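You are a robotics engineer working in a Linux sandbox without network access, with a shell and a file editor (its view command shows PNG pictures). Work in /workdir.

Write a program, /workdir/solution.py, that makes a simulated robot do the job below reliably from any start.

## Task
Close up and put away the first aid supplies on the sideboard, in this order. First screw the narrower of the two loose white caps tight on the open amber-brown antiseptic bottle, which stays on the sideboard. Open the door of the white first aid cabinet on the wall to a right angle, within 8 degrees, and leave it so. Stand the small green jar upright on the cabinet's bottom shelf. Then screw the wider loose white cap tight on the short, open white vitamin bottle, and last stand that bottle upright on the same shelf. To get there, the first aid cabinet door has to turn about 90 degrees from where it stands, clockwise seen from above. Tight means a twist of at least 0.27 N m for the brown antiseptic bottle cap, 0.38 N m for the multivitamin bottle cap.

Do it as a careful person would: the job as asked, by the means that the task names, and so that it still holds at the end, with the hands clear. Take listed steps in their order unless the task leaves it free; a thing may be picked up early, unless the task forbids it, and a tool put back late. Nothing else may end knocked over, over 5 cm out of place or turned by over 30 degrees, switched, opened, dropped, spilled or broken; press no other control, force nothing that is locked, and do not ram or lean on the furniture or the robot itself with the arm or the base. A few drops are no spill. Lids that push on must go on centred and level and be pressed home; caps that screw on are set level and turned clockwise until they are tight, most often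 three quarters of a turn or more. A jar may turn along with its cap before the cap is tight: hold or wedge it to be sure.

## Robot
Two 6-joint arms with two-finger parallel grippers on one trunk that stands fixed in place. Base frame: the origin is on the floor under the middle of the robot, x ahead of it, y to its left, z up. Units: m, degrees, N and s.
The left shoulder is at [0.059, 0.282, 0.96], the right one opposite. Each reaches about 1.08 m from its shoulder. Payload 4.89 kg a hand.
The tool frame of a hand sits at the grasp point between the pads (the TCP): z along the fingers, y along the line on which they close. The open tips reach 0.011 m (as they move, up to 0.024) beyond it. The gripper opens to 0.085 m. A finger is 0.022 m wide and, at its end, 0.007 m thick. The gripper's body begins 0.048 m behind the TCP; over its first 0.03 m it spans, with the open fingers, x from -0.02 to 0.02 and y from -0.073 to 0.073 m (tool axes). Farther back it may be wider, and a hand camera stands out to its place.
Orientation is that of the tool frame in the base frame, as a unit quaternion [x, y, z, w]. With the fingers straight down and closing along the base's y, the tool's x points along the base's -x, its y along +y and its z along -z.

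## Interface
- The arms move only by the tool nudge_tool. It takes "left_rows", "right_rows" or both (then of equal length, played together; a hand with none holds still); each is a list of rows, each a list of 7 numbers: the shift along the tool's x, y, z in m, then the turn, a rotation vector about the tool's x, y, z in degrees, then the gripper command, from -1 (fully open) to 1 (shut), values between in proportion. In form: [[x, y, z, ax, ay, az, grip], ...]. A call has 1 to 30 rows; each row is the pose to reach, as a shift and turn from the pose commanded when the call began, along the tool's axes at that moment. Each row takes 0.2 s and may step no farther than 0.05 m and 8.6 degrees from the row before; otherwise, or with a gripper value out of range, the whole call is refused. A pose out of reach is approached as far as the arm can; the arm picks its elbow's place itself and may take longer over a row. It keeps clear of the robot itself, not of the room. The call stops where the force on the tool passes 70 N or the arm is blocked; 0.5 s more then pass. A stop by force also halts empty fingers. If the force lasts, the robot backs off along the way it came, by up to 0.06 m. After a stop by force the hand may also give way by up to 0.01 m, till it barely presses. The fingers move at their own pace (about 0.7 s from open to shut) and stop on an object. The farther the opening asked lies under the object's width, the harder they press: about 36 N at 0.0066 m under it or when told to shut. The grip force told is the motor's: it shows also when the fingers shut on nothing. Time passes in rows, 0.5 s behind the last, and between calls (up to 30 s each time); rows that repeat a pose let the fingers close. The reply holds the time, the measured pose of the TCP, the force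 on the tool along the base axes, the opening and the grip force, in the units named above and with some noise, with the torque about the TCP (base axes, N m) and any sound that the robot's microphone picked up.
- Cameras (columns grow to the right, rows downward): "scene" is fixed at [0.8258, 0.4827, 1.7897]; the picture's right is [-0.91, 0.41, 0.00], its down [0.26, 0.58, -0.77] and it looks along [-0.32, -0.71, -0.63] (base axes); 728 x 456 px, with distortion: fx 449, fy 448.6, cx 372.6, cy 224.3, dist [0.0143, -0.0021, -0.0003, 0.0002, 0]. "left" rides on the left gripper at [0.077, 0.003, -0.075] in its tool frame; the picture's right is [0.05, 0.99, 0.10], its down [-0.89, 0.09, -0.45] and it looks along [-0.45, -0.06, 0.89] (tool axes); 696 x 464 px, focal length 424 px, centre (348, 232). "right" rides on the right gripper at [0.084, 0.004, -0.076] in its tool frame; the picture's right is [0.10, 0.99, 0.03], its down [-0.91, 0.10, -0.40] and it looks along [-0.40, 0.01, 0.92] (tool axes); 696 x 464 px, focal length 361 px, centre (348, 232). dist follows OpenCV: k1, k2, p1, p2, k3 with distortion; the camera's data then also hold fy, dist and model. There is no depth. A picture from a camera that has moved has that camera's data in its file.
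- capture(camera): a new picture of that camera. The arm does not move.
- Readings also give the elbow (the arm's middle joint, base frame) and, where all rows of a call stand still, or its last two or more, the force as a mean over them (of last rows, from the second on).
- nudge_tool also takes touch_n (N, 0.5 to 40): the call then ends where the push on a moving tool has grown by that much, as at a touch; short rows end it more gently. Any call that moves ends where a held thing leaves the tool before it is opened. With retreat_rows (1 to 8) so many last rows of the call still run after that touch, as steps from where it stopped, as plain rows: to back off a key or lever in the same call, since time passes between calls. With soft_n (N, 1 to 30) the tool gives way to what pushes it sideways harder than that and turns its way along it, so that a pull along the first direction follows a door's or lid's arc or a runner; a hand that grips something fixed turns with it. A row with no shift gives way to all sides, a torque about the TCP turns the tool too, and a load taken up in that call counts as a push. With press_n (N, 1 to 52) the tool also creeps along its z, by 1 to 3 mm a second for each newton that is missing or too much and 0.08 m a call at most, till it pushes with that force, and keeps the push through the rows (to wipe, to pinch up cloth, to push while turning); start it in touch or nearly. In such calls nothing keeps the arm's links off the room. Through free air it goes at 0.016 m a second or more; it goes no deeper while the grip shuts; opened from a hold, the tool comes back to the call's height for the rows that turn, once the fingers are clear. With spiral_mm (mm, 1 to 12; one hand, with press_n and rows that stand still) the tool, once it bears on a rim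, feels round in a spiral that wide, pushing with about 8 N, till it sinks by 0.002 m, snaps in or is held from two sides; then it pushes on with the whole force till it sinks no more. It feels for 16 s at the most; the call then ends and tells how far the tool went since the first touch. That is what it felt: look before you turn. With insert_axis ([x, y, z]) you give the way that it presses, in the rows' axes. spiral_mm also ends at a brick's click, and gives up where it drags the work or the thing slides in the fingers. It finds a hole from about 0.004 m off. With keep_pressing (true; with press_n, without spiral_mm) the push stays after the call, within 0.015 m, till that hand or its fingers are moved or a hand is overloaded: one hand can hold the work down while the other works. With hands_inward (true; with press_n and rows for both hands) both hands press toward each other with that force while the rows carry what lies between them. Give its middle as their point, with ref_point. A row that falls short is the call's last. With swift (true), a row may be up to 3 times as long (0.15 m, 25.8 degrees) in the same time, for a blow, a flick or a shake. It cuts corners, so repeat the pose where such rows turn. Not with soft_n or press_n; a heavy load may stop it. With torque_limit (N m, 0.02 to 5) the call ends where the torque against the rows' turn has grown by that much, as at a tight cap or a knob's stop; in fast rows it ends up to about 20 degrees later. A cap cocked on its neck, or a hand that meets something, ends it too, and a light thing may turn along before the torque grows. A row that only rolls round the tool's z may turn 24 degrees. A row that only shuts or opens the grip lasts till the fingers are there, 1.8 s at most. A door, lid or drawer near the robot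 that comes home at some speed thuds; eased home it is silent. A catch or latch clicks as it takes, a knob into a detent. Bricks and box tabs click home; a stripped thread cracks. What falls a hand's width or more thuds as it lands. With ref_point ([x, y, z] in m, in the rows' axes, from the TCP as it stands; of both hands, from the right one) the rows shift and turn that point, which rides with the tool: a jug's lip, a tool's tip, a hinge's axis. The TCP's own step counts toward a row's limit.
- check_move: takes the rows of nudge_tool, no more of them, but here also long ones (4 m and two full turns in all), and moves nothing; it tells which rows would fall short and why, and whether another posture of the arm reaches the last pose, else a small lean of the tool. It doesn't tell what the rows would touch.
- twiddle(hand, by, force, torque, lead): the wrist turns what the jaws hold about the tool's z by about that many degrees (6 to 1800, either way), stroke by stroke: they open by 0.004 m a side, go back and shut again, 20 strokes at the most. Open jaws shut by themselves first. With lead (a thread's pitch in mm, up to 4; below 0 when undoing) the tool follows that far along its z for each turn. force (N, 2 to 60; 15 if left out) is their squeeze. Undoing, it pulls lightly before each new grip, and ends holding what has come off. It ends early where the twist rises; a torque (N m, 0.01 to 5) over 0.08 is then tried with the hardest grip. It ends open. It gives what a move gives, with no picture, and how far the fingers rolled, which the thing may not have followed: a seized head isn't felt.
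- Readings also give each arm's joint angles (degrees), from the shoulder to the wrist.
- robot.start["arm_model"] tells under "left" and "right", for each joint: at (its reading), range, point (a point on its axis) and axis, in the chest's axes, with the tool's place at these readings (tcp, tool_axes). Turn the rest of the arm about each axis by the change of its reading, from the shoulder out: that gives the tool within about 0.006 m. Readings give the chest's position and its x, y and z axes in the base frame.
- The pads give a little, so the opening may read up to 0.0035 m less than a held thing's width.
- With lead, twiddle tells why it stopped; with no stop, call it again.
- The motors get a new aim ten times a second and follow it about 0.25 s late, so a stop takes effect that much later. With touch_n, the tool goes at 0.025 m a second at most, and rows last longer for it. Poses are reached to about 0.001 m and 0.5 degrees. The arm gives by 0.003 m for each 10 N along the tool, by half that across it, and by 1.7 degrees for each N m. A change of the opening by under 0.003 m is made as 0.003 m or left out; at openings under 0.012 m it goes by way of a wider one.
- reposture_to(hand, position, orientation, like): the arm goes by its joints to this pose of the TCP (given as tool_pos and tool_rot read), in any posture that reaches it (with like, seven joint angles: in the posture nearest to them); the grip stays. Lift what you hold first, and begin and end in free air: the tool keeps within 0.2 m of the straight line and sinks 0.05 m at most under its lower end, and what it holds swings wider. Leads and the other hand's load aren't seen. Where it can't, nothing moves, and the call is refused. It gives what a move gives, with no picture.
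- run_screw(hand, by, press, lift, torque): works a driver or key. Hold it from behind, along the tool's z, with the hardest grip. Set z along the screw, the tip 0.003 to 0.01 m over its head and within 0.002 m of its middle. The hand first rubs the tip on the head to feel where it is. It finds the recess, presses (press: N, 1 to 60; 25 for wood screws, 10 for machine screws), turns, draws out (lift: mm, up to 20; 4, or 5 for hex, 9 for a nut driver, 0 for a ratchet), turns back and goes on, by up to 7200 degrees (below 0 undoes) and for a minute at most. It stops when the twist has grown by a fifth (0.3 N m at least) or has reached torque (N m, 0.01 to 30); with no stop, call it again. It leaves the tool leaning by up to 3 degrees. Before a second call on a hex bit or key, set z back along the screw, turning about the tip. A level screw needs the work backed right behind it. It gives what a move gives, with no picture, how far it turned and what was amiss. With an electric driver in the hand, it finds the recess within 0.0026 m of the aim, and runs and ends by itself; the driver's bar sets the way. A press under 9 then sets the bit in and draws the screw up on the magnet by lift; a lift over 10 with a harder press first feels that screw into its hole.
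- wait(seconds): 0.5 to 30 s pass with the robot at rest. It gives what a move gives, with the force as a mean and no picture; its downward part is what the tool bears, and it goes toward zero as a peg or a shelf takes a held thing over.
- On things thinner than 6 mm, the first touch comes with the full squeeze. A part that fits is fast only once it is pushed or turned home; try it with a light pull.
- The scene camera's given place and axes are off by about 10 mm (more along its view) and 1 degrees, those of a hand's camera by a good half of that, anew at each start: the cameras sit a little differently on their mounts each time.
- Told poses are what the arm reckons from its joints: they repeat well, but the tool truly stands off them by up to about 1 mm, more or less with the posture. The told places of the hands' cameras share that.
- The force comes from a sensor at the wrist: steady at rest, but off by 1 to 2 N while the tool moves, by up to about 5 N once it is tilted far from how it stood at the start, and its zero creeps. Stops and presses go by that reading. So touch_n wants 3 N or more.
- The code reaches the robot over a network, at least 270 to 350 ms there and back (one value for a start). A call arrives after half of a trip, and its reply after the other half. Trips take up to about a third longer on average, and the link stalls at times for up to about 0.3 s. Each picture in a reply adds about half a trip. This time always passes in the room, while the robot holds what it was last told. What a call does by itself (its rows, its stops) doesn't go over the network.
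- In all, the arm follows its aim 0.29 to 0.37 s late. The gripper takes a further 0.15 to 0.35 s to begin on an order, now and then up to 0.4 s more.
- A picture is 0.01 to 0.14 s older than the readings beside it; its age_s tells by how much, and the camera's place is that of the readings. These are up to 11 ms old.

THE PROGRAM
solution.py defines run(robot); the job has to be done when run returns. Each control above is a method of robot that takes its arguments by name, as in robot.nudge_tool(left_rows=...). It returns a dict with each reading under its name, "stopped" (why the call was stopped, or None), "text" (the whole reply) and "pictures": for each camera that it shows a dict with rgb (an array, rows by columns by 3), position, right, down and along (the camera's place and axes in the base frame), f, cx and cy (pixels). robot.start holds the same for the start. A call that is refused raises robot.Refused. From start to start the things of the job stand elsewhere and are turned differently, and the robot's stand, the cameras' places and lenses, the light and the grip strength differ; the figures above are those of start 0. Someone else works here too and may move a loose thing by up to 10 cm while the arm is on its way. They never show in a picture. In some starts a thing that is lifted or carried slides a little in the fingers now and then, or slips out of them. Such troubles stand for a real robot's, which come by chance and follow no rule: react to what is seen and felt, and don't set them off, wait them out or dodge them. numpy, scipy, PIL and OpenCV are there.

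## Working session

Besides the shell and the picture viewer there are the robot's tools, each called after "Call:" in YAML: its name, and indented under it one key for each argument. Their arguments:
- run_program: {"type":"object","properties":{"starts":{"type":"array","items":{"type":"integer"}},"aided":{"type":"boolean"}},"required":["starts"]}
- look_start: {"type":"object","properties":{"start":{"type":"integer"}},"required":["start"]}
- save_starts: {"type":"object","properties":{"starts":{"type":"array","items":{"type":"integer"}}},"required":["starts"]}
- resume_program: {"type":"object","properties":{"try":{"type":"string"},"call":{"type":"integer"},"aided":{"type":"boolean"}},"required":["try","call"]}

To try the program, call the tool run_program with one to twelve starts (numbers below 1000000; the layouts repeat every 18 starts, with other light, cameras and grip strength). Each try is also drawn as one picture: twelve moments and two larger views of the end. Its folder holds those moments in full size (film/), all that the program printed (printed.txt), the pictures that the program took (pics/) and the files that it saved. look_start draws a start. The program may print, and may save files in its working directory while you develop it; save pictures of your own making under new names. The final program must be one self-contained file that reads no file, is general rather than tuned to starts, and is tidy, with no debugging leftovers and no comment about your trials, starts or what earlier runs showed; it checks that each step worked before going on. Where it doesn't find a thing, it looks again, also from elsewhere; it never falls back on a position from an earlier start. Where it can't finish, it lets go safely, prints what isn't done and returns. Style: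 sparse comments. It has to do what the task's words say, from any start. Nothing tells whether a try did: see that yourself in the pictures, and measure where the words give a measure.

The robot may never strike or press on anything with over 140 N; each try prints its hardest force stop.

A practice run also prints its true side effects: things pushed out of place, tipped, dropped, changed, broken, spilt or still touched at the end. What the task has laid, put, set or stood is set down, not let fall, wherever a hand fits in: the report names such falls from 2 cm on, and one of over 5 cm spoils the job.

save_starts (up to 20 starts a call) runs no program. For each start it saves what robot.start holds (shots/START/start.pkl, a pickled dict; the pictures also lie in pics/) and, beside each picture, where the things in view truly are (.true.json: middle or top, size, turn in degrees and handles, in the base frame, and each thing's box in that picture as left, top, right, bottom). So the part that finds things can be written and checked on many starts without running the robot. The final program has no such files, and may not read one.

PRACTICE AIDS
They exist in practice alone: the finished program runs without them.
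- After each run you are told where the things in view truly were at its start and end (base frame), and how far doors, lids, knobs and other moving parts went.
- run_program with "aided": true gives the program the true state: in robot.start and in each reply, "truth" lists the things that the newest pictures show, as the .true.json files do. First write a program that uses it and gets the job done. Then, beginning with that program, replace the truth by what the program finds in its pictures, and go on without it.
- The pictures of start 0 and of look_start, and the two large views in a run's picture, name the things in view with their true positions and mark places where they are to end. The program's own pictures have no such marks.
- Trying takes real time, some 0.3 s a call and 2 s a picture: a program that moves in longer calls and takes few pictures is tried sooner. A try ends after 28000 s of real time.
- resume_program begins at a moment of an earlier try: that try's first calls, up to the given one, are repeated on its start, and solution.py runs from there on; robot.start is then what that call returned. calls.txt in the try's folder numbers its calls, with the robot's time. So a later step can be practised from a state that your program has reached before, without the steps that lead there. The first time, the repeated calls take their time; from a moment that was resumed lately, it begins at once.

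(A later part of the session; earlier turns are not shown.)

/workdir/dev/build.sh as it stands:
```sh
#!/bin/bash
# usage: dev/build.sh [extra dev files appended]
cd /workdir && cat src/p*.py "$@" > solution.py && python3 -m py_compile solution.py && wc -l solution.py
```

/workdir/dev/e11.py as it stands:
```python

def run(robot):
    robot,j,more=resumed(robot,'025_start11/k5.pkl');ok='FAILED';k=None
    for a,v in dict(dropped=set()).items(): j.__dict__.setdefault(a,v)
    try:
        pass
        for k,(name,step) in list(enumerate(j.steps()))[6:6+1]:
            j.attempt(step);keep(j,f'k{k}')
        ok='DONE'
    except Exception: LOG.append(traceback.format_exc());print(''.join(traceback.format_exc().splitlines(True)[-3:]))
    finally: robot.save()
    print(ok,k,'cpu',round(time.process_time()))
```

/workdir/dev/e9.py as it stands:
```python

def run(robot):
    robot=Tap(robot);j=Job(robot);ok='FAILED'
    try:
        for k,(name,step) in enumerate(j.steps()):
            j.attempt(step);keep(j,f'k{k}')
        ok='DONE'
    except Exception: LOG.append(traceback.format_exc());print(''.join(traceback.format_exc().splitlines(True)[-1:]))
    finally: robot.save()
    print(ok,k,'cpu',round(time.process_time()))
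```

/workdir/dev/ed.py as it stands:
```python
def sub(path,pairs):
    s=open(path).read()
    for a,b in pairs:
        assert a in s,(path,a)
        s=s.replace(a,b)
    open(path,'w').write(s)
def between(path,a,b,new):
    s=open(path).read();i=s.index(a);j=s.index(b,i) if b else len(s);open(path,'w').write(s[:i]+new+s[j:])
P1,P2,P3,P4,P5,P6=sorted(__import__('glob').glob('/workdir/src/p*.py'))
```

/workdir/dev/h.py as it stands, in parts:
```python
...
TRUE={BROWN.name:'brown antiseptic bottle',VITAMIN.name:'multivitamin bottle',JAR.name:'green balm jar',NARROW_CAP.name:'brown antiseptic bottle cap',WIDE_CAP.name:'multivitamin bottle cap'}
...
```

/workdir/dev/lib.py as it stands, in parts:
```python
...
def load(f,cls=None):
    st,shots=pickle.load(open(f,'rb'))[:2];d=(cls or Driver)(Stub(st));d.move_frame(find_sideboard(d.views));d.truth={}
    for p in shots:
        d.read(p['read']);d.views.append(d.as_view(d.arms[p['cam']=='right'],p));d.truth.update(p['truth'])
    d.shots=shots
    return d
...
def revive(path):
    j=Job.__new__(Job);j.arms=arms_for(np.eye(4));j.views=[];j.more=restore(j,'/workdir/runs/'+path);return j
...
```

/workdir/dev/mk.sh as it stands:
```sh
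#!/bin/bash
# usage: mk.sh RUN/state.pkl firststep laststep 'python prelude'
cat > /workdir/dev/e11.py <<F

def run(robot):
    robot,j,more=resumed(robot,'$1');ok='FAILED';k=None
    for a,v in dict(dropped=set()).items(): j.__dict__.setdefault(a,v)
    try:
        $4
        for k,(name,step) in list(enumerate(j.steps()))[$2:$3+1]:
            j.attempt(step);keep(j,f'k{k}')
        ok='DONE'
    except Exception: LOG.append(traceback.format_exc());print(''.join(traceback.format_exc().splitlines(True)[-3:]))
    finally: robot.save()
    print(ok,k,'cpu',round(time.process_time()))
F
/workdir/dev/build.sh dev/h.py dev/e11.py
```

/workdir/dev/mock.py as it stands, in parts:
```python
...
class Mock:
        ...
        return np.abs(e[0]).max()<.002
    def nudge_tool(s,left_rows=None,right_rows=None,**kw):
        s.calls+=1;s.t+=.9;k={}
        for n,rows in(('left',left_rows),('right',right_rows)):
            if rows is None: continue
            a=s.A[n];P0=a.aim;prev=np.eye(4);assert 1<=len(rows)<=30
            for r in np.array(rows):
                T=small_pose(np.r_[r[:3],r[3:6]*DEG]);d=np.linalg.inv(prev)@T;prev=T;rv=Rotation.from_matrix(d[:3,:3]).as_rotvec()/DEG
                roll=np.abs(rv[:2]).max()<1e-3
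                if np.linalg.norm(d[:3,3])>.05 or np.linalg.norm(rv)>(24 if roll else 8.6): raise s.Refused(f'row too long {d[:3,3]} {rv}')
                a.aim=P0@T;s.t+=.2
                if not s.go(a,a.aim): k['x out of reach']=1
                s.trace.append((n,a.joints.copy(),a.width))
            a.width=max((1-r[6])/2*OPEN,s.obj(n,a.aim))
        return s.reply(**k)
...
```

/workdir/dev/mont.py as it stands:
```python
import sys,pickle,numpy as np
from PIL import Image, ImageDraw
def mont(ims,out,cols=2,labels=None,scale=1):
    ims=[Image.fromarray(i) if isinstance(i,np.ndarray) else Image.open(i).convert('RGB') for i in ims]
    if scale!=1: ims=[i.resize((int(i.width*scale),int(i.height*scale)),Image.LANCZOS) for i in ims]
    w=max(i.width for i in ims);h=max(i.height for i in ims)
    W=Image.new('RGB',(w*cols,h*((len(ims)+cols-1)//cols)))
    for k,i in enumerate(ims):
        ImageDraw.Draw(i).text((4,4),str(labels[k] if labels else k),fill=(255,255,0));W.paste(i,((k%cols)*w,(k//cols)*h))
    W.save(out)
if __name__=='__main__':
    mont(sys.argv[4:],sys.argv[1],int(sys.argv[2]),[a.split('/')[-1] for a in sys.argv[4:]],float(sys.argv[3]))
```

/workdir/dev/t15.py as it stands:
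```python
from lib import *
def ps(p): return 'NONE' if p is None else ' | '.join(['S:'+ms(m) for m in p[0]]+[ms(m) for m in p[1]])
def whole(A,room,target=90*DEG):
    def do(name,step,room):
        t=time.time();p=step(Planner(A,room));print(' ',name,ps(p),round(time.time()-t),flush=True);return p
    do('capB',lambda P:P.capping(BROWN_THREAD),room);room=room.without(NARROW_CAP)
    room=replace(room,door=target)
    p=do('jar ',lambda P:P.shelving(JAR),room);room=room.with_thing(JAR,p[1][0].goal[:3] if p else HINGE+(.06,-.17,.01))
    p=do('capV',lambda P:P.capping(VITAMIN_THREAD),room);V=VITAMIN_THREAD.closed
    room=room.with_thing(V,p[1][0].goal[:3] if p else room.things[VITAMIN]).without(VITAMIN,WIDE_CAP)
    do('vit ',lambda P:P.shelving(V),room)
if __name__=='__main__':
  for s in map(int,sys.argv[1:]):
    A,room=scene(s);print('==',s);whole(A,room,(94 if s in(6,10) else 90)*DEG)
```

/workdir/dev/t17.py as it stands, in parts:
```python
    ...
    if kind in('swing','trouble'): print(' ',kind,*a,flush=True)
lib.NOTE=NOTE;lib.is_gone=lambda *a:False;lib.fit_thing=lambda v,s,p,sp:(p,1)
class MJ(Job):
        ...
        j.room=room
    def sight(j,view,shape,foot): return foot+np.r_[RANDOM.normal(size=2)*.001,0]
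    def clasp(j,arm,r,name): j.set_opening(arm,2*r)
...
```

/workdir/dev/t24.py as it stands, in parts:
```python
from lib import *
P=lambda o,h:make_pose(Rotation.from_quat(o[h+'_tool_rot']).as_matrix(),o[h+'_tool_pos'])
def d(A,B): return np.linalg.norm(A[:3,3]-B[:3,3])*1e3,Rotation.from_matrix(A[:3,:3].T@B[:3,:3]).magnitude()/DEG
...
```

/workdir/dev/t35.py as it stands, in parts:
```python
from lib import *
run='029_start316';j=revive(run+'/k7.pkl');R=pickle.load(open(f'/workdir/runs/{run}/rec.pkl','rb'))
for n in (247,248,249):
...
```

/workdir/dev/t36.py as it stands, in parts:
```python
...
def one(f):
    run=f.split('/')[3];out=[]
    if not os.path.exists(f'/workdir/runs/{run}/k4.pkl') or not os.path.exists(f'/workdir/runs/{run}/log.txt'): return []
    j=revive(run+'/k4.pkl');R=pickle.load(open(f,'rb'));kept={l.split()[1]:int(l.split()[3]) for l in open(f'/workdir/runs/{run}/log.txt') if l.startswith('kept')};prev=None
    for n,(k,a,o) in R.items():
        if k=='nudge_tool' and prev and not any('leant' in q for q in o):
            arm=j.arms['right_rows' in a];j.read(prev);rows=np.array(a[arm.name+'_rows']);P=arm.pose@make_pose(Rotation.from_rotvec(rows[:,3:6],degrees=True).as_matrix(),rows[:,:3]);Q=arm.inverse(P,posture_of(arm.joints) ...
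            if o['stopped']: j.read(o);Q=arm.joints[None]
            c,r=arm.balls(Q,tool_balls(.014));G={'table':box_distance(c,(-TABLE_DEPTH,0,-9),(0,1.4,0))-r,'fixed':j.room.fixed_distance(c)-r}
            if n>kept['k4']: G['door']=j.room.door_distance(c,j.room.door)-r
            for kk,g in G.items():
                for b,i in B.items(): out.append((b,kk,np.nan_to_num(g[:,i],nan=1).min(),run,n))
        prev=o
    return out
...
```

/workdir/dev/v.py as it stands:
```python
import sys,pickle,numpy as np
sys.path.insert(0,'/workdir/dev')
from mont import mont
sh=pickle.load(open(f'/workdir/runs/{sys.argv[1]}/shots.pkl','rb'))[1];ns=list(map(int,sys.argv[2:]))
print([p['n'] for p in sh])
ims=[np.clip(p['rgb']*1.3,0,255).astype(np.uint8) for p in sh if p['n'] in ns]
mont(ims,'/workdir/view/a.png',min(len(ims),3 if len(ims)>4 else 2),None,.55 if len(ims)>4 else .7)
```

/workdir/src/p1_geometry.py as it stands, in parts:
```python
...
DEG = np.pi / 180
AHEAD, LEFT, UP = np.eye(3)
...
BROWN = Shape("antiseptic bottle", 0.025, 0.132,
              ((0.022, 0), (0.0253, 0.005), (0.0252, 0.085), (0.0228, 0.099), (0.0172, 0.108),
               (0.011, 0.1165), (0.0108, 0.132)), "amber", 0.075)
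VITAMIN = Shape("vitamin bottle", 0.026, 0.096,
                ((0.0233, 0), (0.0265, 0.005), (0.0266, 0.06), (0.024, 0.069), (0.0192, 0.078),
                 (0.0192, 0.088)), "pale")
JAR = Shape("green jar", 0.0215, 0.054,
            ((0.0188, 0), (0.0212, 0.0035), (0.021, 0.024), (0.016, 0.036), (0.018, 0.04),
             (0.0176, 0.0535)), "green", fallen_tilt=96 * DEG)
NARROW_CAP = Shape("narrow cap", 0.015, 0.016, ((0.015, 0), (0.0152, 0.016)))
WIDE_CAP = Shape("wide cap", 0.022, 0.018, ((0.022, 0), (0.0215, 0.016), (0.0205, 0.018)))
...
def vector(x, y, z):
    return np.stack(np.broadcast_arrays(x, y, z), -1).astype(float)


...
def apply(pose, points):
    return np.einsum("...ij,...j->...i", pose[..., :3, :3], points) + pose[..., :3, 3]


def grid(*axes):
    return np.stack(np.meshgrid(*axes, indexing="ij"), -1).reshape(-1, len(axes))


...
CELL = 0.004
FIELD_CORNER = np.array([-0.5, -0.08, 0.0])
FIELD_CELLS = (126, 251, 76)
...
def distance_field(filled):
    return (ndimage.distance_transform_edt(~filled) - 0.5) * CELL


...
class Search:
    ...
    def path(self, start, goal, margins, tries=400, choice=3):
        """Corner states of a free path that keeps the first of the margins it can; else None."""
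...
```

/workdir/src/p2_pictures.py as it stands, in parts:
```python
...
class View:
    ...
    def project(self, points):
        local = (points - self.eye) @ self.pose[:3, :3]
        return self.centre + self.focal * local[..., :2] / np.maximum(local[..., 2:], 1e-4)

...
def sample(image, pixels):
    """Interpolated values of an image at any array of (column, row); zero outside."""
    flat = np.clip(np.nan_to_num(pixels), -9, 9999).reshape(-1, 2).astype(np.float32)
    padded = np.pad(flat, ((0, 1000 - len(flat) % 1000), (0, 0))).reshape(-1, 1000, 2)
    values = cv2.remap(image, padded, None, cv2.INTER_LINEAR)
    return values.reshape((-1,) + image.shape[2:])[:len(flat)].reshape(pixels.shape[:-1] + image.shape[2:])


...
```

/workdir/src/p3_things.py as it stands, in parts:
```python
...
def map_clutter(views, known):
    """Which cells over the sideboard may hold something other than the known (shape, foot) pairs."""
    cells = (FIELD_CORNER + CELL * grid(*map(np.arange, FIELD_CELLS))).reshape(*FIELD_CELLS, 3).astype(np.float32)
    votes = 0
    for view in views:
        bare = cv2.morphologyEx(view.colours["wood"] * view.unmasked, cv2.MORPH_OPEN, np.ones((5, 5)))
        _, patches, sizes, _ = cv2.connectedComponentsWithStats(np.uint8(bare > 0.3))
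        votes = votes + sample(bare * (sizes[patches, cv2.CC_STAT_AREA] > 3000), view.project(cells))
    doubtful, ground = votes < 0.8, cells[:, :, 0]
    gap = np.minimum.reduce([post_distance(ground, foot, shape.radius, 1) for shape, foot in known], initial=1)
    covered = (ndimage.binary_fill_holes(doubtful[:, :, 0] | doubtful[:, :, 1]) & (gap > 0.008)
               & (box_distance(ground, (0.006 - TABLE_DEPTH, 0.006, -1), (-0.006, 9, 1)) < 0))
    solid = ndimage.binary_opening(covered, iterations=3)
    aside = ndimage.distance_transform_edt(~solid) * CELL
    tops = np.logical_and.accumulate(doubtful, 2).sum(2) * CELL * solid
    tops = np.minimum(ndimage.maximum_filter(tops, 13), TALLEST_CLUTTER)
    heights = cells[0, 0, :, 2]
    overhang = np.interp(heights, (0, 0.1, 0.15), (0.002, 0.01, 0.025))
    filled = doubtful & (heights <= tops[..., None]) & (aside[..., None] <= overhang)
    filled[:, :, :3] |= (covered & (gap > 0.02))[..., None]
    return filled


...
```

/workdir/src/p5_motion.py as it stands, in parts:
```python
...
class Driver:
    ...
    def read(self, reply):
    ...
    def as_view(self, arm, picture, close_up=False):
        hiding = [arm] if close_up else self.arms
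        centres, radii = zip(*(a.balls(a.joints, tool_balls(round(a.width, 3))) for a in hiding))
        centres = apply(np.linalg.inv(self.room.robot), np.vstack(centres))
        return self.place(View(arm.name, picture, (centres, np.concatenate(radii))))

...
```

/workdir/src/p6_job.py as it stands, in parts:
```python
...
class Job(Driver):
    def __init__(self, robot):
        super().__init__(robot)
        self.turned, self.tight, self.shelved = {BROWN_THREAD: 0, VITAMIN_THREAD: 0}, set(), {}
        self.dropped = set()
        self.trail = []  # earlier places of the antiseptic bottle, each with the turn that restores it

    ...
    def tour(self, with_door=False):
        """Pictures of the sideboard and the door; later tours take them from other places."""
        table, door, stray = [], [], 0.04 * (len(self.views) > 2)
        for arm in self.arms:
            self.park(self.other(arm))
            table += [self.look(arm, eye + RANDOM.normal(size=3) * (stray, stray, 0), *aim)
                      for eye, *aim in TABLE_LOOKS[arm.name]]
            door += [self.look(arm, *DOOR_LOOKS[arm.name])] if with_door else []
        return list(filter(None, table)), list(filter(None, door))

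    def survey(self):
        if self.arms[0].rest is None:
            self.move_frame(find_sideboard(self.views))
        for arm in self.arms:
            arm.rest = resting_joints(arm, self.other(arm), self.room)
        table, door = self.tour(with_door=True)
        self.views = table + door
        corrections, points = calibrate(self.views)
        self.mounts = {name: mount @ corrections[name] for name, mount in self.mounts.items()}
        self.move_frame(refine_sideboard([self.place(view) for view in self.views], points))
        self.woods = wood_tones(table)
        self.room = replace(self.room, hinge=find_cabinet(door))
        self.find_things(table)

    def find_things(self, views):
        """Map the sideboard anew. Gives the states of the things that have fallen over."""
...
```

```bash
cd /workdir/dev && python3 - <<'E'
from ed import *
sub(P3,[("""    cells = (FIELD_CORNER + CELL * grid(*map(np.arange, FIELD_CELLS))).reshape(*FIELD_CELLS, 3).astype(np.float32)
    votes = 0
""","""    xs, ys, heights = (corner + CELL * np.arange(count) for corner, count in zip(FIELD_CORNER, FIELD_CELLS))
    ground, votes = vector(xs[:, None], ys, 0), np.zeros(FIELD_CELLS, np.float32)
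"""),
("""        votes = votes + sample(bare * (sizes[patches, cv2.CC_STAT_AREA] > 3000), view.project(cells))
    doubtful, ground = votes < 0.8, cells[:, :, 0]
""","""        bare *= sizes[patches, cv2.CC_STAT_AREA] > 3000
        votes += np.dstack([sample(bare, view.project(ground + height * UP)) for height in heights])
    doubtful = votes < 0.8
"""),("    heights = cells[0, 0, :, 2]\n","")])
sub(P1,[("    return (ndimage.distance_transform_edt(~filled) - 0.5) * CELL","    return (ndimage.distance_transform_edt(~filled).astype(np.float32) - 0.5) * CELL")])
sub(P6,[("        self.find_things(table)\n","        self.find_things(table)\n        self.views = door\n"),("0.04 * (len(self.views) > 2)","0.04 * (self.tours > 0)\n        self.tours += 1"),("        self.dropped = set()\n","        self.tours, self.dropped = 0, set()\n")])
sub('mk.sh',[("dropped=set()","dropped=set(),tours=1")])
E
dmesg 2>/dev/null | tail -3; cat /sys/fs/cgroup/memory.events 2>/dev/null | tr '\n' ' '
(python3 t17.py 0 6 10 1 2 3 4 5 8 > /tmp/m1.txt 2>&1 &  python3 t17.py 7 9 11 12 13 14 15 16 17 > /tmp/m2.txt 2>&1; wait); grep -hE "cpu|rror|Trouble" /tmp/m1.txt /tmp/m2.txt | tr '\n' ';'
```

```text
TypeError: MJ.sight() takes 4 positional arguments but 5 were given;0 cpu 26 sim 17 4;TypeError: MJ.sight() takes 4 positional arguments but 5 were given;6 cpu 23 sim 19 5;TypeError: MJ.sight() takes 4 positional arguments but 5 were given;10 cpu 20 sim 20 4;TypeError: MJ.sight() takes 4 positional arguments but 5 were given;1 cpu 17 sim 12 3;TypeError: MJ.sight() takes 4 positional arguments but 5 were given;2 cpu 15 sim 13 3;TypeError: MJ.sight() takes 4 positional arguments but 5 were given;3 cpu 17 sim 13 3;TypeError: MJ.sight() takes 4 positional arguments but 5 were given;4 cpu 15 sim 13 3;TypeError: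 MJ.sight() takes 4 positional arguments but 5 were given;5 cpu 17 sim 15 4;TypeError: MJ.sight() takes 4 positional arguments but 5 were given;8 cpu 15 sim 14 3;TypeError: MJ.sight() takes 4 positional arguments but 5 were given;7 cpu 22 sim 19 4;TypeError: MJ.sight() takes 4 positional arguments but 5 were given;9 cpu 15 sim 15 4;TypeError: MJ.sight() takes 4 positional arguments but 5 were given;11 cpu 15 sim 13 3;TypeError: MJ.sight() takes 4 positional arguments but 5 were given;12 cpu 18 sim 16 3;TypeError: MJ.sight() takes 4 positional arguments but 5 were given;13 cpu 16 sim 14 3;TypeError: MJ.sight() takes 4 positional arguments but 5 were given;14 cpu 16 sim 14 3;TypeError: MJ.sight() takes 4 positional arguments but 5 were given;15 cpu 15 sim 13 3;TypeError: MJ.sight() takes 4 positional arguments but 5 were given;16 cpu 15 sim 16 4;TypeError: MJ.sight() takes 4 positional arguments but 5 were given;17 cpu 16 sim 16 4;
```

```bash
cd /workdir/dev && sed -i 's/def sight(j,view,shape,foot)/def sight(j,view,shape,foot,*a)/' t17.py && cat > mockall.sh <<'E'
#!/bin/bash
cd /workdir/dev; export OMP_NUM_THREADS=1 OPENBLAS_NUM_THREADS=1
(python3 t17.py ${1:-0 6 10 1 2 3 4 5 8} > /tmp/m1.txt 2>&1 &  python3 t17.py ${2:-7 9 11 12 13 14 15 16 17} > /tmp/m2.txt 2>&1; wait); grep -hE "cpu|rror|Trouble:|NoWay:" /tmp/m1.txt /tmp/m2.txt | cut -c1-70 | tr '\n' ';'
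E
chmod +x mockall.sh; ./mockall.sh
```

```text
TypeError: <lambda>() missing 1 required positional argument: 'sp';0 cpu 27 sim 100 31;TypeError: <lambda>() missing 1 required positional argument: 'sp';6 cpu 21 sim 99 30;TypeError: <lambda>() missing 1 required positional argument: 'sp';10 cpu 26 sim 100 29;TypeError: <lambda>() missing 1 required positional argument: 'sp';1 cpu 15 sim 57 21;TypeError: <lambda>() missing 1 required positional argument: 'sp';2 cpu 17 sim 54 20;TypeError: <lambda>() missing 1 required positional argument: 'sp';3 cpu 16 sim 57 20;TypeError: <lambda>() missing 1 required positional argument: 'sp';4 cpu 15 sim 57 20;TypeError: <lambda>() missing 1 required positional argument: 'sp';5 cpu 19 sim 58 20;TypeError: <lambda>() missing 1 required positional argument: 'sp';8 cpu 14 sim 59 20;TypeError: <lambda>() missing 1 required positional argument: 'sp';7 cpu 25 sim 98 29;TypeError: <lambda>() missing 1 required positional argument: 'sp';9 cpu 14 sim 55 20;TypeError: <lambda>() missing 1 required positional argument: 'sp';11 cpu 15 sim 57 20;TypeError: <lambda>() missing 1 required positional argument: 'sp';12 cpu 17 sim 60 20;TypeError: <lambda>() missing 1 required positional argument: 'sp';13 cpu 17 sim 60 21;TypeError: <lambda>() missing 1 required positional argument: 'sp';14 cpu 17 sim 60 21;TypeError: <lambda>() missing 1 required positional argument: 'sp';15 cpu 16 sim 55 19;TypeError: <lambda>() missing 1 required positional argument: 'sp';16 cpu 15 sim 57 20;TypeError: <lambda>() missing 1 required positional argument: 'sp';17 cpu 17 sim 66 22;
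```

```bash
cd /workdir/dev && sed -i 's/lambda v,s,p,sp:(p,1)/lambda v,s,p,*a:(p,1)/' t17.py && python3 t17.py 1 | tail -4 | cut -c1-150 && ./mockall.sh "0 6 10 2 3 4 5 8"
```

```text
 plan l(-1, 1) p15+ y-30>-30 [-0.37  0.33] d0.00 n0 z0.00 | r(1, 1) p90- y-90>-70 [-0.37  0.33] d0.14 n2 z0.15 | r(1, 1) p90- y20>-80 [-0.37  0.33] d0
 plan r(1, 1) p28- y0>0 [-0.09  0.17] d0.32 n3 z0.35
  look door [-0.75 -0.05  0.5 ]
1 cpu 62 sim 361 108
Still running in the background as job /tmp/bash_jobs.1000/7b6fc05fc3b7 (pid 15675).
```

```bash
tail -1 /tmp/bash_jobs.1000/7b6fc05fc3b7/stdout; cd /workdir/dev; cat > t38.py <<'E'
from lib import *
from multiprocessing import Pool
def one(run):
    if not os.path.exists(f'/workdir/runs/{run}/shots.pkl'): return []
    j=revive(run+'/k0.pkl');out=[]
    for p in pickle.load(open(f'/workdir/runs/{run}/shots.pkl','rb'))[1]:
        if 'held' in p:
            j.read(p['read']);arm=j.arms[p['cam']=='right'];v=j.as_view(arm,p,True);t=p['truth'][TRUE[p['held']]]
            c=apply(p['local']@np.linalg.inv(arm.pose)@j.room.robot,np.array(t['centre']))
            out.append((run,p['n'],p['held'],p['closed'],p['local'],arm.pose,c,t['tilt'],v.__dict__,arm.width))
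    return out
if __name__=='__main__':
    X=sum(Pool(2).map(one,[r for r in sorted(os.listdir('/workdir/runs')) if r[:3] in('024','025','029')]),[]);pickle.dump([x for x in X if x[5][2,3]>.1],open('/tmp/held.pkl','wb'))
    H={BROWN.name:.066,VITAMIN.name:.048,JAR.name:.025,NARROW_CAP.name:.008,WIDE_CAP.name:.009}
    for a,b in zip(X,X[1:]):
        if a[0]==b[0] and a[2]==b[2] and np.array_equal(a[4],b[4]) and b[1]-a[1]<22 and (np.linalg.norm(b[6]-a[6])>.003 or b[7]>3): print(b[:3],((b[6]-a[6])*1e3).round(1),b[7],b[5][2,3].round(2))
E
python3 t38.py
```

```text
0 cpu 100 sim 497 138;6 cpu 111 sim 615 165;10 cpu 153 sim 643 168;2 cpu 67 sim 344 104;3 cpu 72 sim 356 107;4 cpu 73 sim 394 114;5 cpu 82 sim 378 112;8 cpu 67 sim 345 104;7 cpu 111 sim 544 147;9 cpu 87 sim 379 115;11 cpu 82 sim 411 116;12 cpu 74 sim 376 109;13 cpu 69 sim 370 108;14 cpu 76 sim 365 111;15 cpu 71 sim 345 105;16 cpu 98 sim 362 108;17 cpu 74 sim 412 126;('024_start13', 109, 'green jar') [-2.8 -0.9 -3. ] 2 0.39
('024_start15', 104, 'green jar') [ 0.   1.1 -8.1] 6 0.39
('025_start11', 46, 'narrow cap') [-0.6  0.1  4.3] 2 0.22
('025_start11', 110, 'green jar') [-41.8  73.6 -77.9] 96 0.1
('025_start6', 159, 'green jar') [ 5.2 -0.6 -1.1] 17 0.39
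('025_start6', 242, 'vitamin bottle') [-7.7 -0.   4.2] 3 0.41
('029_start307', 85, 'green jar') [ -1.8  -0.1 -10.5] 0 0.04
('029_start307', 115, 'green jar') [-3.4  0.4 -3.7] 5 0.39
('029_start311', 114, 'green jar') [-2.7 -0.7 -3. ] 4 0.39
('029_start312', 278, 'vitamin bottle') [ 0.6 -0.1  0.4] 13 0.51
('029_start314', 127, 'wide cap') [-0.7 -0.5  4.5] 0 0.18
('029_start316', 162, 'green jar') [ 0.7  0.1 -0.3] 6 0.39
```

```bash
cd /workdir && dev/build.sh dev/h.py dev/e9.py; (while true; do ps -eo rss,cmd --sort=-rss | head -2 | tail -1 | cut -c1-80; free -m | sed -n 2p; sleep 60; done > /tmp/mem.txt 2>&1 &) ; echo
```

```text
2124 solution.py
```

Call:
run_program:
  starts: [324,330,331,333,334,348,349,352,318,319]

```text
start 324: the program ran to its end; ended at 854 s after 227 calls; force stops 0; side effects: none; picture: runs/030_start324/film.png
truly, at the start (base frame, m): brown antiseptic bottle middle [0.723, -0.474, 0.866], turned -115.0 degrees; first aid cabinet door middle [0.687, -0.573, 1.35], turned to 0.0 degrees (shut 0.0, open 105.0); green balm jar middle [0.66, -0.35, 0.825], turned 37.0 degrees; multivitamin bottle middle [0.433, -0.542, 0.848], turned -169.0 degrees
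truly, at the end (base frame, m): brown antiseptic bottle middle [0.738, -0.483, 0.866], turned -110.0 degrees; first aid cabinet door middle [0.653, -0.313, 1.35], turned to 93.2 degrees (shut 0.0, open 105.0); green balm jar middle [0.723, -0.598, 1.157], turned -13.0 degrees; multivitamin bottle middle [0.676, -0.667, 1.18], turned 115.0 degrees
truly, parts that move: first aid cabinet door turns from 0 (shut) to 105 (open) degrees: 0 at the start, 0 to 93.2 on the way, 93.2 at the end; kitchen scale tare button slides from 0 (shut) to 2 (open) mm: -0 at the start, -0 to -0 on the way, -0 at the end; surface cleaner bottle trigger turns from 0 (shut) to 20 (open) degrees: -0 at the start, -0 to -0 on the way, -0 at the end; right sideboard door turns from 0 (shut) to 108 (open) degrees: 0 at the start, 0 to 0 on the way, 0 at the end
TROUBLE # 95 the antiseptic bottle is not where it should be
DONE 9 cpu 136

start 330: the program ran to its end; ended at 906 s after 232 calls; force stops 0; side effects: tablet tipped; tablet tipped; tablet tipped; tablet tipped; tablet tipped; tablet tipped; picture: runs/030_start330/film.png
truly, at the start (base frame, m): brown antiseptic bottle middle [0.718, 0.515, 0.873], turned -124.0 degrees; first aid cabinet door middle [0.661, 0.541, 1.357], turned to 0.0 degrees (shut 0.0, open 105.0); green balm jar middle [0.482, 0.54, 0.832], turned 129.0 degrees; multivitamin bottle middle [0.5, 0.364, 0.855], turned 74.0 degrees
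truly, at the end (base frame, m): brown antiseptic bottle middle [0.717, 0.514, 0.873], turned -125.0 degrees; first aid cabinet door middle [0.405, 0.556, 1.357], turned to 90.9 degrees (shut 0.0, open 105.0); green balm jar middle [0.747, 0.507, 1.164], turned 35.0 degrees; bottom first aid cabinet shelf top [0.717, 0.588, 1.139], turned -50.0 degrees; multivitamin bottle middle [0.692, 0.577, 1.187], turned 90.0 degrees
truly, parts that move: first aid cabinet door turns from 0 (shut) to 105 (open) degrees: 0 at the start, 0 to 90.9 on the way, 90.9 at the end; kitchen scale tare button slides from 0 (shut) to 2 (open) mm: -0 at the start, -0 to -0 on the way, -0 at the end; surface cleaner bottle trigger turns from 0 (shut) to 20 (open) degrees: -0 at the start, -0 to -0 on the way, -0 at the end; top sideboard drawer slides from 0 (shut) to 308 (open) mm: 0 at the start, 0 to 0 on the way, 0 at the end; right sideboard door turns from 0 (shut) to 108 (open) degrees: 0 at the start, 0 to 0 on the way, 0 at the end; light switch rocker turns from -7 (shut) to 7 (open) degrees: 7 at the start, 7 to 7 on the way, 7 at the end
DONE 9 cpu 140

start 331: the program ran to its end; ended at 822 s after 212 calls; force stops 0; side effects: none; picture: runs/030_start331/film.png
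truly, at the start (base frame, m): brown antiseptic bottle middle [0.59, -0.678, 0.867], turned 39.0 degrees; first aid cabinet door middle [0.536, -0.703, 1.35], turned to 0.0 degrees (shut 0.0, open 105.0); green balm jar middle [0.546, -0.511, 0.826], turned 40.0 degrees; multivitamin bottle middle [0.241, -0.655, 0.849], turned 117.0 degrees
truly, at the end (base frame, m): brown antiseptic bottle middle [0.59, -0.678, 0.867], turned 37.0 degrees; first aid cabinet door middle [0.544, -0.447, 1.35], turned to 90.9 degrees (shut 0.0, open 105.0); green balm jar middle [0.574, -0.733, 1.158], turned 40.0 degrees; multivitamin bottle middle [0.508, -0.794, 1.181], turned 9.0 degrees
truly, parts that move: first aid cabinet door turns from 0 (shut) to 105 (open) degrees: 0 at the start, 0 to 90.9 on the way, 90.9 at the end; kitchen scale tare button slides from 0 (shut) to 2 (open) mm: -0 at the start, -0 to -0 on the way, -0 at the end; surface cleaner bottle trigger turns from 0 (shut) to 20 (open) degrees: -0 at the start, -0 to -0 on the way, -0 at the end; right sideboard door turns from 0 (shut) to 108 (open) degrees: 0 at the start, 0 to 0 on the way, 0 at the end; top sideboard drawer slides from 0 (shut) to 308 (open) mm: 0 at the start, 0 to 0 on the way, 0 at the end
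DONE 9 cpu 139

start 333: the program ran to its end; ended at 637 s after 179 calls; force stops 0; side effects: none; picture: runs/030_start333/film.png
truly, at the start (base frame, m): brown antiseptic bottle middle [0.759, -0.104, 0.864], turned 61.0 degrees; first aid cabinet door middle [0.804, -0.131, 1.348], turned to 0.0 degrees (shut 0.0, open 105.0); green balm jar middle [0.642, 0.058, 0.823], turned 66.0 degrees; multivitamin bottle middle [0.733, -0.275, 0.846], turned 176.0 degrees
truly, at the end (base frame, m): brown antiseptic bottle middle [0.76, -0.103, 0.864], turned 61.0 degrees; first aid cabinet door middle [0.633, 0.062, 1.348], turned to 91.6 degrees (shut 0.0, open 105.0); green balm jar middle [0.851, -0.126, 1.155], turned 66.0 degrees; bottom first aid cabinet shelf top [0.877, -0.137, 1.13], turned -95.0 degrees; multivitamin bottle middle [0.845, -0.214, 1.178], turned 167.0 degrees
truly, parts that move: first aid cabinet door turns from 0 (shut) to 105 (open) degrees: 0 at the start, 0 to 91.6 on the way, 91.6 at the end; kitchen scale tare button slides from 0 (shut) to 2 (open) mm: -0 at the start, -0 to -0 on the way, -0 at the end; surface cleaner bottle trigger turns from 0 (shut) to 20 (open) degrees: -0 at the start, -0 to -0 on the way, -0 at the end; right sideboard door turns from 0 (shut) to 108 (open) degrees: 0 at the start, 0 to 0 on the way, 0 at the end
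DONE 9 cpu 112

start 334: the program ran to its end; ended at 947 s after 241 calls; force stops 0; side effects: none; picture: runs/030_start334/film.png
truly, at the start (base frame, m): brown antiseptic bottle middle [0.574, 0.656, 0.874], turned -99.0 degrees; first aid cabinet door middle [0.63, 0.618, 1.357], turned to 0.0 degrees (shut 0.0, open 105.0); green balm jar middle [0.402, 0.61, 0.833], turned 143.0 degrees; multivitamin bottle middle [0.503, 0.48, 0.856], turned 45.0 degrees
truly, at the end (base frame, m): brown antiseptic bottle middle [0.574, 0.656, 0.874], turned -99.0 degrees; first aid cabinet door middle [0.373, 0.609, 1.357], turned to 91.2 degrees (shut 0.0, open 105.0); green balm jar middle [0.726, 0.581, 1.165], turned 30.0 degrees; bottom first aid cabinet shelf top [0.681, 0.67, 1.14], turned -45.0 degrees; multivitamin bottle middle [0.664, 0.658, 1.188], turned 71.0 degrees
truly, parts that move: first aid cabinet door turns from 0 (shut) to 105 (open) degrees: 0 at the start, 0 to 91.2 on the way, 91.2 at the end; kitchen scale tare button slides from 0 (shut) to 2 (open) mm: -0 at the start, -0 to -0 on the way, -0 at the end; surface cleaner bottle trigger turns from 0 (shut) to 20 (open) degrees: -0 at the start, -0 to -0 on the way, -0 at the end; right sideboard door turns from 0 (shut) to 108 (open) degrees: 0 at the start, 0 to 0 on the way, 0 at the end
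DONE 9 cpu 130

start 348: the program ran to its end; ended at 1672 s after 384 calls; force stops 0; side effects: none; picture: runs/030_start348/film.png
truly, at the start (base frame, m): brown antiseptic bottle middle [0.718, 0.515, 0.873], turned -124.0 degrees; first aid cabinet door middle [0.661, 0.541, 1.357], turned to 0.0 degrees (shut 0.0, open 105.0); green balm jar middle [0.482, 0.54, 0.832], turned 129.0 degrees; multivitamin bottle middle [0.5, 0.364, 0.855], turned 74.0 degrees
truly, at the end (base frame, m): brown antiseptic bottle middle [0.719, 0.515, 0.873], turned -126.0 degrees; first aid cabinet door middle [0.405, 0.556, 1.357], turned to 91.1 degrees (shut 0.0, open 105.0); green balm jar middle [0.746, 0.505, 1.164], turned 88.0 degrees; bottom first aid cabinet shelf top [0.717, 0.588, 1.139], turned -50.0 degrees; multivitamin bottle middle [0.681, 0.566, 1.187], turned 90.0 degrees
truly, parts that move: first aid cabinet door turns from 0 (shut) to 105 (open) degrees: 0 at the start, 0 to 91.1 on the way, 91.1 at the end; kitchen scale tare button slides from 0 (shut) to 2 (open) mm: -0 at the start, -0 to -0 on the way, -0 at the end; surface cleaner bottle trigger turns from 0 (shut) to 20 (open) degrees: -0 at the start, -0 to -0 on the way, -0 at the end; light switch rocker turns from -7 (shut) to 7 (open) degrees: 7 at the start, 7 to 7 on the way, 7 at the end; right sideboard door turns from 0 (shut) to 108 (open) degrees: 0 at the start, 0 to 0 on the way, 0 at the end
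TROUBLE # 150 the green jar has slipped
TROUBLE # 179 no free way was found
TROUBLE # 243 the left arm does not take the posture planned
TROUBLE # 344 the vitamin bottle is not where it should be
DONE 9 cpu 332

start 349: the program ran to its end; ended at 973 s after 247 calls; force stops 0; side effects: tablet tipped; tablet was pushed out of place; picture: runs/030_start349/film.png
truly, at the start (base frame, m): brown antiseptic bottle middle [0.59, -0.678, 0.867], turned 39.0 degrees; first aid cabinet door middle [0.536, -0.703, 1.35], turned to 0.0 degrees (shut 0.0, open 105.0); green balm jar middle [0.546, -0.511, 0.826], turned 40.0 degrees; multivitamin bottle middle [0.241, -0.655, 0.849], turned 117.0 degrees
truly, at the end (base frame, m): brown antiseptic bottle middle [0.589, -0.679, 0.867], turned 36.0 degrees; first aid cabinet door middle [0.546, -0.445, 1.35], turned to 91.4 degrees (shut 0.0, open 105.0); green balm jar middle [0.556, -0.744, 1.158], turned -10.0 degrees; bottom first aid cabinet shelf top [0.585, -0.757, 1.133], turned -139.0 degrees; multivitamin bottle middle [0.496, -0.801, 1.181], turned 115.0 degrees; balm jar lid middle [0.556, -0.744, 1.18], turned -10.0 degrees; multivitamin bottle cap middle [0.496, -0.801, 1.223], turned 176.0 degrees; vitamin D bottle middle [0.585, -0.757, 1.33], turned -140.0 degrees; vitamin D bottle cap middle [0.585, -0.757, 1.372], turned -140.0 degrees; vitamin D bottle middle [0.666, -0.686, 1.33], turned -137.0 degrees; vitamin D bottle cap middle [0.666, -0.686, 1.372], turned -137.0 degrees; paracetamol box middle [0.647, -0.704, 1.462], turned -139.0 degrees; box of plasters middle [0.666, -0.686, 1.185], turned -137.0 degrees
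truly, parts that move: first aid cabinet door turns from 0 (shut) to 105 (open) degrees: 0 at the start, 0 to 91.4 on the way, 91.4 at the end; kitchen scale tare button slides from 0 (shut) to 2 (open) mm: -0 at the start, -0 to -0 on the way, -0 at the end; surface cleaner bottle trigger turns from 0 (shut) to 20 (open) degrees: -0 at the start, -0 to -0 on the way, -0 at the end; right sideboard door turns from 0 (shut) to 108 (open) degrees: 0 at the start, 0 to 0 on the way, 0 at the end; top sideboard drawer slides from 0 (shut) to 308 (open) mm: 0 at the start, 0 to 0 on the way, 0 at the end
TROUBLE # 108 the door's outline is unclear
DONE 9 cpu 171

start 352: the program ran to its end; ended at 1764 s after 419 calls; force stops 0; side effects: none; picture: runs/030_start352/film.png
truly, at the start (base frame, m): brown antiseptic bottle middle [0.574, 0.656, 0.874], turned -99.0 degrees; first aid cabinet door middle [0.63, 0.618, 1.357], turned to 0.0 degrees (shut 0.0, open 105.0); green balm jar middle [0.402, 0.61, 0.833], turned 143.0 degrees; multivitamin bottle middle [0.503, 0.48, 0.856], turned 45.0 degrees
truly, at the end (base frame, m): brown antiseptic bottle middle [0.573, 0.656, 0.874], turned -100.0 degrees; first aid cabinet door middle [0.373, 0.609, 1.357], turned to 91.2 degrees (shut 0.0, open 105.0); green balm jar middle [0.722, 0.573, 1.165], turned 119.0 degrees; bottom first aid cabinet shelf top [0.681, 0.67, 1.14], turned -45.0 degrees; multivitamin bottle middle [0.659, 0.657, 1.188], turned 77.0 degrees
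truly, parts that move: first aid cabinet door turns from 0 (shut) to 105 (open) degrees: 0 at the start, 0 to 91.2 on the way, 91.2 at the end; kitchen scale tare button slides from 0 (shut) to 2 (open) mm: -0 at the start, -0 to -0 on the way, -0 at the end; surface cleaner bottle trigger turns from 0 (shut) to 20 (open) degrees: -0 at the start, -0 to -0 on the way, -0 at the end; right sideboard door turns from 0 (shut) to 108 (open) degrees: 0 at the start, 0 to 0 on the way, 0 at the end
TROUBLE # 156 the green jar has slipped
# 198 nudge_tool {'stopped': 'stopped in row 8 (left hand): the held thing left the tool', 'heard': 'thud'}
TROUBLE # 201 stopped in row 8 (left hand): the held thing left the tool; the commanded pose is now the measured one
# 291 nudge_tool {'the left tool went since the first touch': '[-0.0019, -0.0052, -0.0004]'}
TROUBLE # 299 the wide cap does not go onto the neck
DONE 9 cpu 290

start 318: the program ran to its end; ended at 628 s after 169 calls; force stops 0; side effects: none; picture: runs/030_start318/film.png
truly, at the start (base frame, m): brown antiseptic bottle middle [0.825, 0.081, 0.865], turned 75.0 degrees; first aid cabinet door middle [0.833, -0.114, 1.349], turned to 0.0 degrees (shut 0.0, open 105.0); green balm jar middle [0.699, 0.028, 0.824], turned 79.0 degrees; multivitamin bottle middle [0.618, 0.061, 0.847], turned 21.0 degrees
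truly, at the end (base frame, m): brown antiseptic bottle middle [0.825, 0.08, 0.865], turned 70.0 degrees; first aid cabinet door middle [0.666, 0.084, 1.349], turned to 91.9 degrees (shut 0.0, open 105.0); green balm jar middle [0.881, -0.115, 1.156], turned 10.0 degrees; bottom first aid cabinet shelf top [0.905, -0.122, 1.131], turned -97.0 degrees; multivitamin bottle middle [0.875, -0.206, 1.179], turned 19.0 degrees
truly, parts that move: first aid cabinet door turns from 0 (shut) to 105 (open) degrees: 0 at the start, 0 to 91.9 on the way, 91.9 at the end; kitchen scale tare button slides from 0 (shut) to 2 (open) mm: -0 at the start, -0 to -0 on the way, -0 at the end; surface cleaner bottle trigger turns from 0 (shut) to 20 (open) degrees: -0 at the start, -0 to -0 on the way, -0 at the end; right sideboard door turns from 0 (shut) to 108 (open) degrees: 0 at the start, 0 to 0 on the way, 0 at the end; top sideboard drawer slides from 0 (shut) to 308 (open) mm: 0 at the start, 0 to 0 on the way, 0 at the end
DONE 9 cpu 101

start 319: the program ran to its end; ended at 600 s after 166 calls; force stops 0; side effects: none; picture: runs/030_start319/film.png
truly, at the start (base frame, m): brown antiseptic bottle middle [0.818, 0.018, 0.871], turned -98.0 degrees; first aid cabinet door middle [0.851, -0.1, 1.354], turned to 0.0 degrees (shut 0.0, open 105.0); green balm jar middle [0.723, 0.023, 0.83], turned 100.0 degrees; multivitamin bottle middle [0.636, -0.104, 0.853], turned -142.0 degrees
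truly, at the end (base frame, m): brown antiseptic bottle middle [0.819, 0.017, 0.871], turned -98.0 degrees; first aid cabinet door middle [0.674, 0.088, 1.354], turned to 91.8 degrees (shut 0.0, open 105.0); green balm jar middle [0.892, -0.19, 1.162], turned 101.0 degrees; bottom first aid cabinet shelf top [0.924, -0.104, 1.137], turned -93.0 degrees; multivitamin bottle middle [0.901, -0.1, 1.185], turned -132.0 degrees
truly, parts that move: first aid cabinet door turns from 0 (shut) to 105 (open) degrees: 0 at the start, 0 to 91.8 on the way, 91.8 at the end; kitchen scale tare button slides from 0 (shut) to 2 (open) mm: -0 at the start, -0 to -0 on the way, -0 at the end; surface cleaner bottle trigger turns from 0 (shut) to 20 (open) degrees: -0 at the start, -0 to -0 on the way, -0 at the end; right sideboard door turns from 0 (shut) to 108 (open) degrees: 0 at the start, 0 to 0 on the way, 0 at the end
DONE 9 cpu 83
```

```bash
cd /workdir && pkill -f "sleep 60"; pkill -f mem.txt; sort -k3 -n /tmp/mem.txt | grep Mem | tail -1; grep -v Mem /tmp/mem.txt | sort -n | tail -1; cat > dev/t39.py <<'E'
from lib import *
def tilts(run):
    R=pickle.load(open(f'/workdir/runs/{run}/rec.pkl','rb'));H=[int(l.split()[2]) for l in open(f'/workdir/runs/{run}/log.txt') if l.startswith('held')];a,b=H[-2:];prev=R[max(m for m in R if m<=a)];h='left' if 'left_rows' in prev[1] else 'right'
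    up=Rotation.from_quat(prev[2][h+'_tool_rot']).inv().apply(UP);out=[];prev=prev[2]
    for n in range(a+1,b+1):
        if n not in R: continue
        k,x,o=R[n];r=Rotation.from_quat(prev[h+'_tool_rot'])*Rotation.from_rotvec(np.array(x[h+'_rows'])[:,3:6],degrees=True) if k=='nudge_tool' else Rotation.from_quat([o[h+'_tool_rot']])
        out.append(round(np.arccos(r.apply(up)[:,2].clip(-1,1)).max()/DEG));prev=o
    return max(out),prev[h+'_width']
for f in sorted(glob.glob('/workdir/runs/0[23]*/k8.pkl')): t=tilts(f.split('/')[3]);print(f.split('/')[3][1:].replace('start',''),*t,end='; ')
E
python3 dev/t39.py; echo; tail -22 runs/030_start349/log.txt | cut -c1-150 | sed 's/err.*//'
```

```text
Mem:            3984        2948         961          13         302        1035
24_0 0 0.0488; 24_10 73 0.0491; 24_12 0 0.0484; 24_13 0 0.048; 24_14 0 0.0467; 24_15 0 0.0471; 24_16 0 0.0481; 24_17 0 0.0496; 25_0 0 0.0495; 25_2 0 0.0477; 25_6 39 0.0476; 25_7 0 0.0465; 25_9 0 0.0466; 29_306 0 0.0472; 29_307 0 0.0488; 29_308 0 0.0493; 29_309 0 0.0496; 29_310 0 0.0493; 29_311 0 0.0473; 29_313 0 0.0476; 29_314 0 0.0481; 29_317 0 0.0497; 30_318 0 0.0477; 30_319 0 0.0491; 30_324 0 0.0496; 30_330 121 0.0471; 30_331 0 0.049; 30_333 0 0.0498; 30_334 43 0.0471; 30_348 80 0.0469; 30_349 0 0.0471; 30_352 73 0.0496; 
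lower [-0.6 0.1 0.8]
sight #182 vitamin bottle agr 0.78 wood 0.00 off [0.3 0.8 0. ] 
sight #190 vitamin bottle agr 0.87 wood 0.01 off [-0. -1.8 0. ] 
sight #195 wide cap agr 0.74 wood 0.00 off [ 0. -0.3 0. ] 
held # 197 0.0432
held # 199 0.0432
sight #200 vitamin bottle agr 0.57 wood 0.00 off [5.7 0.5 0. ] 
sight #200 wide cap agr 0.77 wood 0.00 off [-0. -0.6 -1.1] 
touch [-0. -0.5 10.5]
spiral [-4. -1.1 -0.7]
sight #208 wide cap agr 0.60 wood 0.00 off [-3.9 0. 0. ] 
tight 270 0.0826 1.09
kept k7 call 226 t 883
plan r(-1, 1) p15+ y0>0 [-0.09 0.15] d0.30
sight #235 vitamin bottle agr 0.79 wood 0.06 off [-1.4 -1.8 0. ] 
held # 237 0.0471
held # 239 0.0471
lower [ 0.5 -0.2 -0.2]
sight #245 vitamin bottle agr 0.75 wood 0.00 off [-0.5 -0.9 0. ] 
kept k8 call 245 t 967
angle 91.2 [-0.54 0.17 0.54]
kept k9 call 247 t 972
```

```bash
cd /workdir/dev && python3 - <<'E'
from lib import *
for run in('019_start7','025_start7','029_start313'):
    st,S=pickle.load(open(f'/workdir/runs/{run}/shots.pkl','rb'));last=None
    for p in S:
        t=p['truth'].get('tablet')
        if t and t!=last: print(run,p['n'],t['centre'],t.get('tilt'),p['truth']['multivitamin bottle']['centre'],p['truth']['multivitamin bottle']['foot_top_z']);last=t
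for run in('019_start7','025_start7','029_start313','030_start331','030_start349'):
    f=f'/workdir/runs/{run}/log.txt';f=f if os.path.exists(f) else f[:-7]+'printed.txt'
    print(run,[l[:100] for l in open(f) if l.startswith('plan')][-2:])
E
ls ../runs/030_start349/film | tr '\n' ' '; python3 v.py 030_start349 182 190 200 235 | tail -c 60
```

```text
019_start7 ['plan r(-1, 1) p15+ y0>0 [-0.09  0.15] d0.29\n', 'plan r(-1, 1) p15+ y0>0 [-0.09  0.15] d0.29\n']
025_start7 ['plan S:r(1, 1) p25+ y130>130 [-0.33 0.28] d0.23 | l(-1, 1) p8+ y-20>-20 [-0.33 0.28] d0.00 | r(1, 1)', 'plan r(1, 1) p28- y90>6 [-0.09 0.16] d0.27\n']
029_start313 ['plan S:r(1, 1) p25+ y130>130 [-0.33 0.28] d0.23 | l(-1, 1) p8+ y-20>-20 [-0.33 0.28] d0.00 | r(1, 1)', 'plan r(1, 1) p28- y90>0 [-0.09 0.16] d0.27\n']
030_start331 ['plan S:r(1, 1) p8+ y130>130 [-0.33 0.34] d0.29 | l(-1, 1) p8+ y-10>-10 [-0.33 0.34] d0.00 | r(1, 1) ', 'plan r(1, 1) p28- y100>0 [-0.09 0.17] d0.30\n']
030_start349 ['plan S:r(1, 1) p8+ y130>130 [-0.33 0.34] d0.29 | l(-1, 1) p15+ y-20>-20 [-0.33 0.34] d0.00 | r(1, 1)', 'plan r(-1, 1) p15+ y0>0 [-0.09 0.15] d0.30\n']
00_0s.png 01_29s.png 02_51s.png 03_128s.png 04_170s.png 05_211s.png 06_265s.png 07_331s.png 08_439s.png 09_623s.png 10_788s.png 11_973s.png 153, 158, 169, 173, 182, 190, 195, 200, 208, 235, 245, 247]
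```

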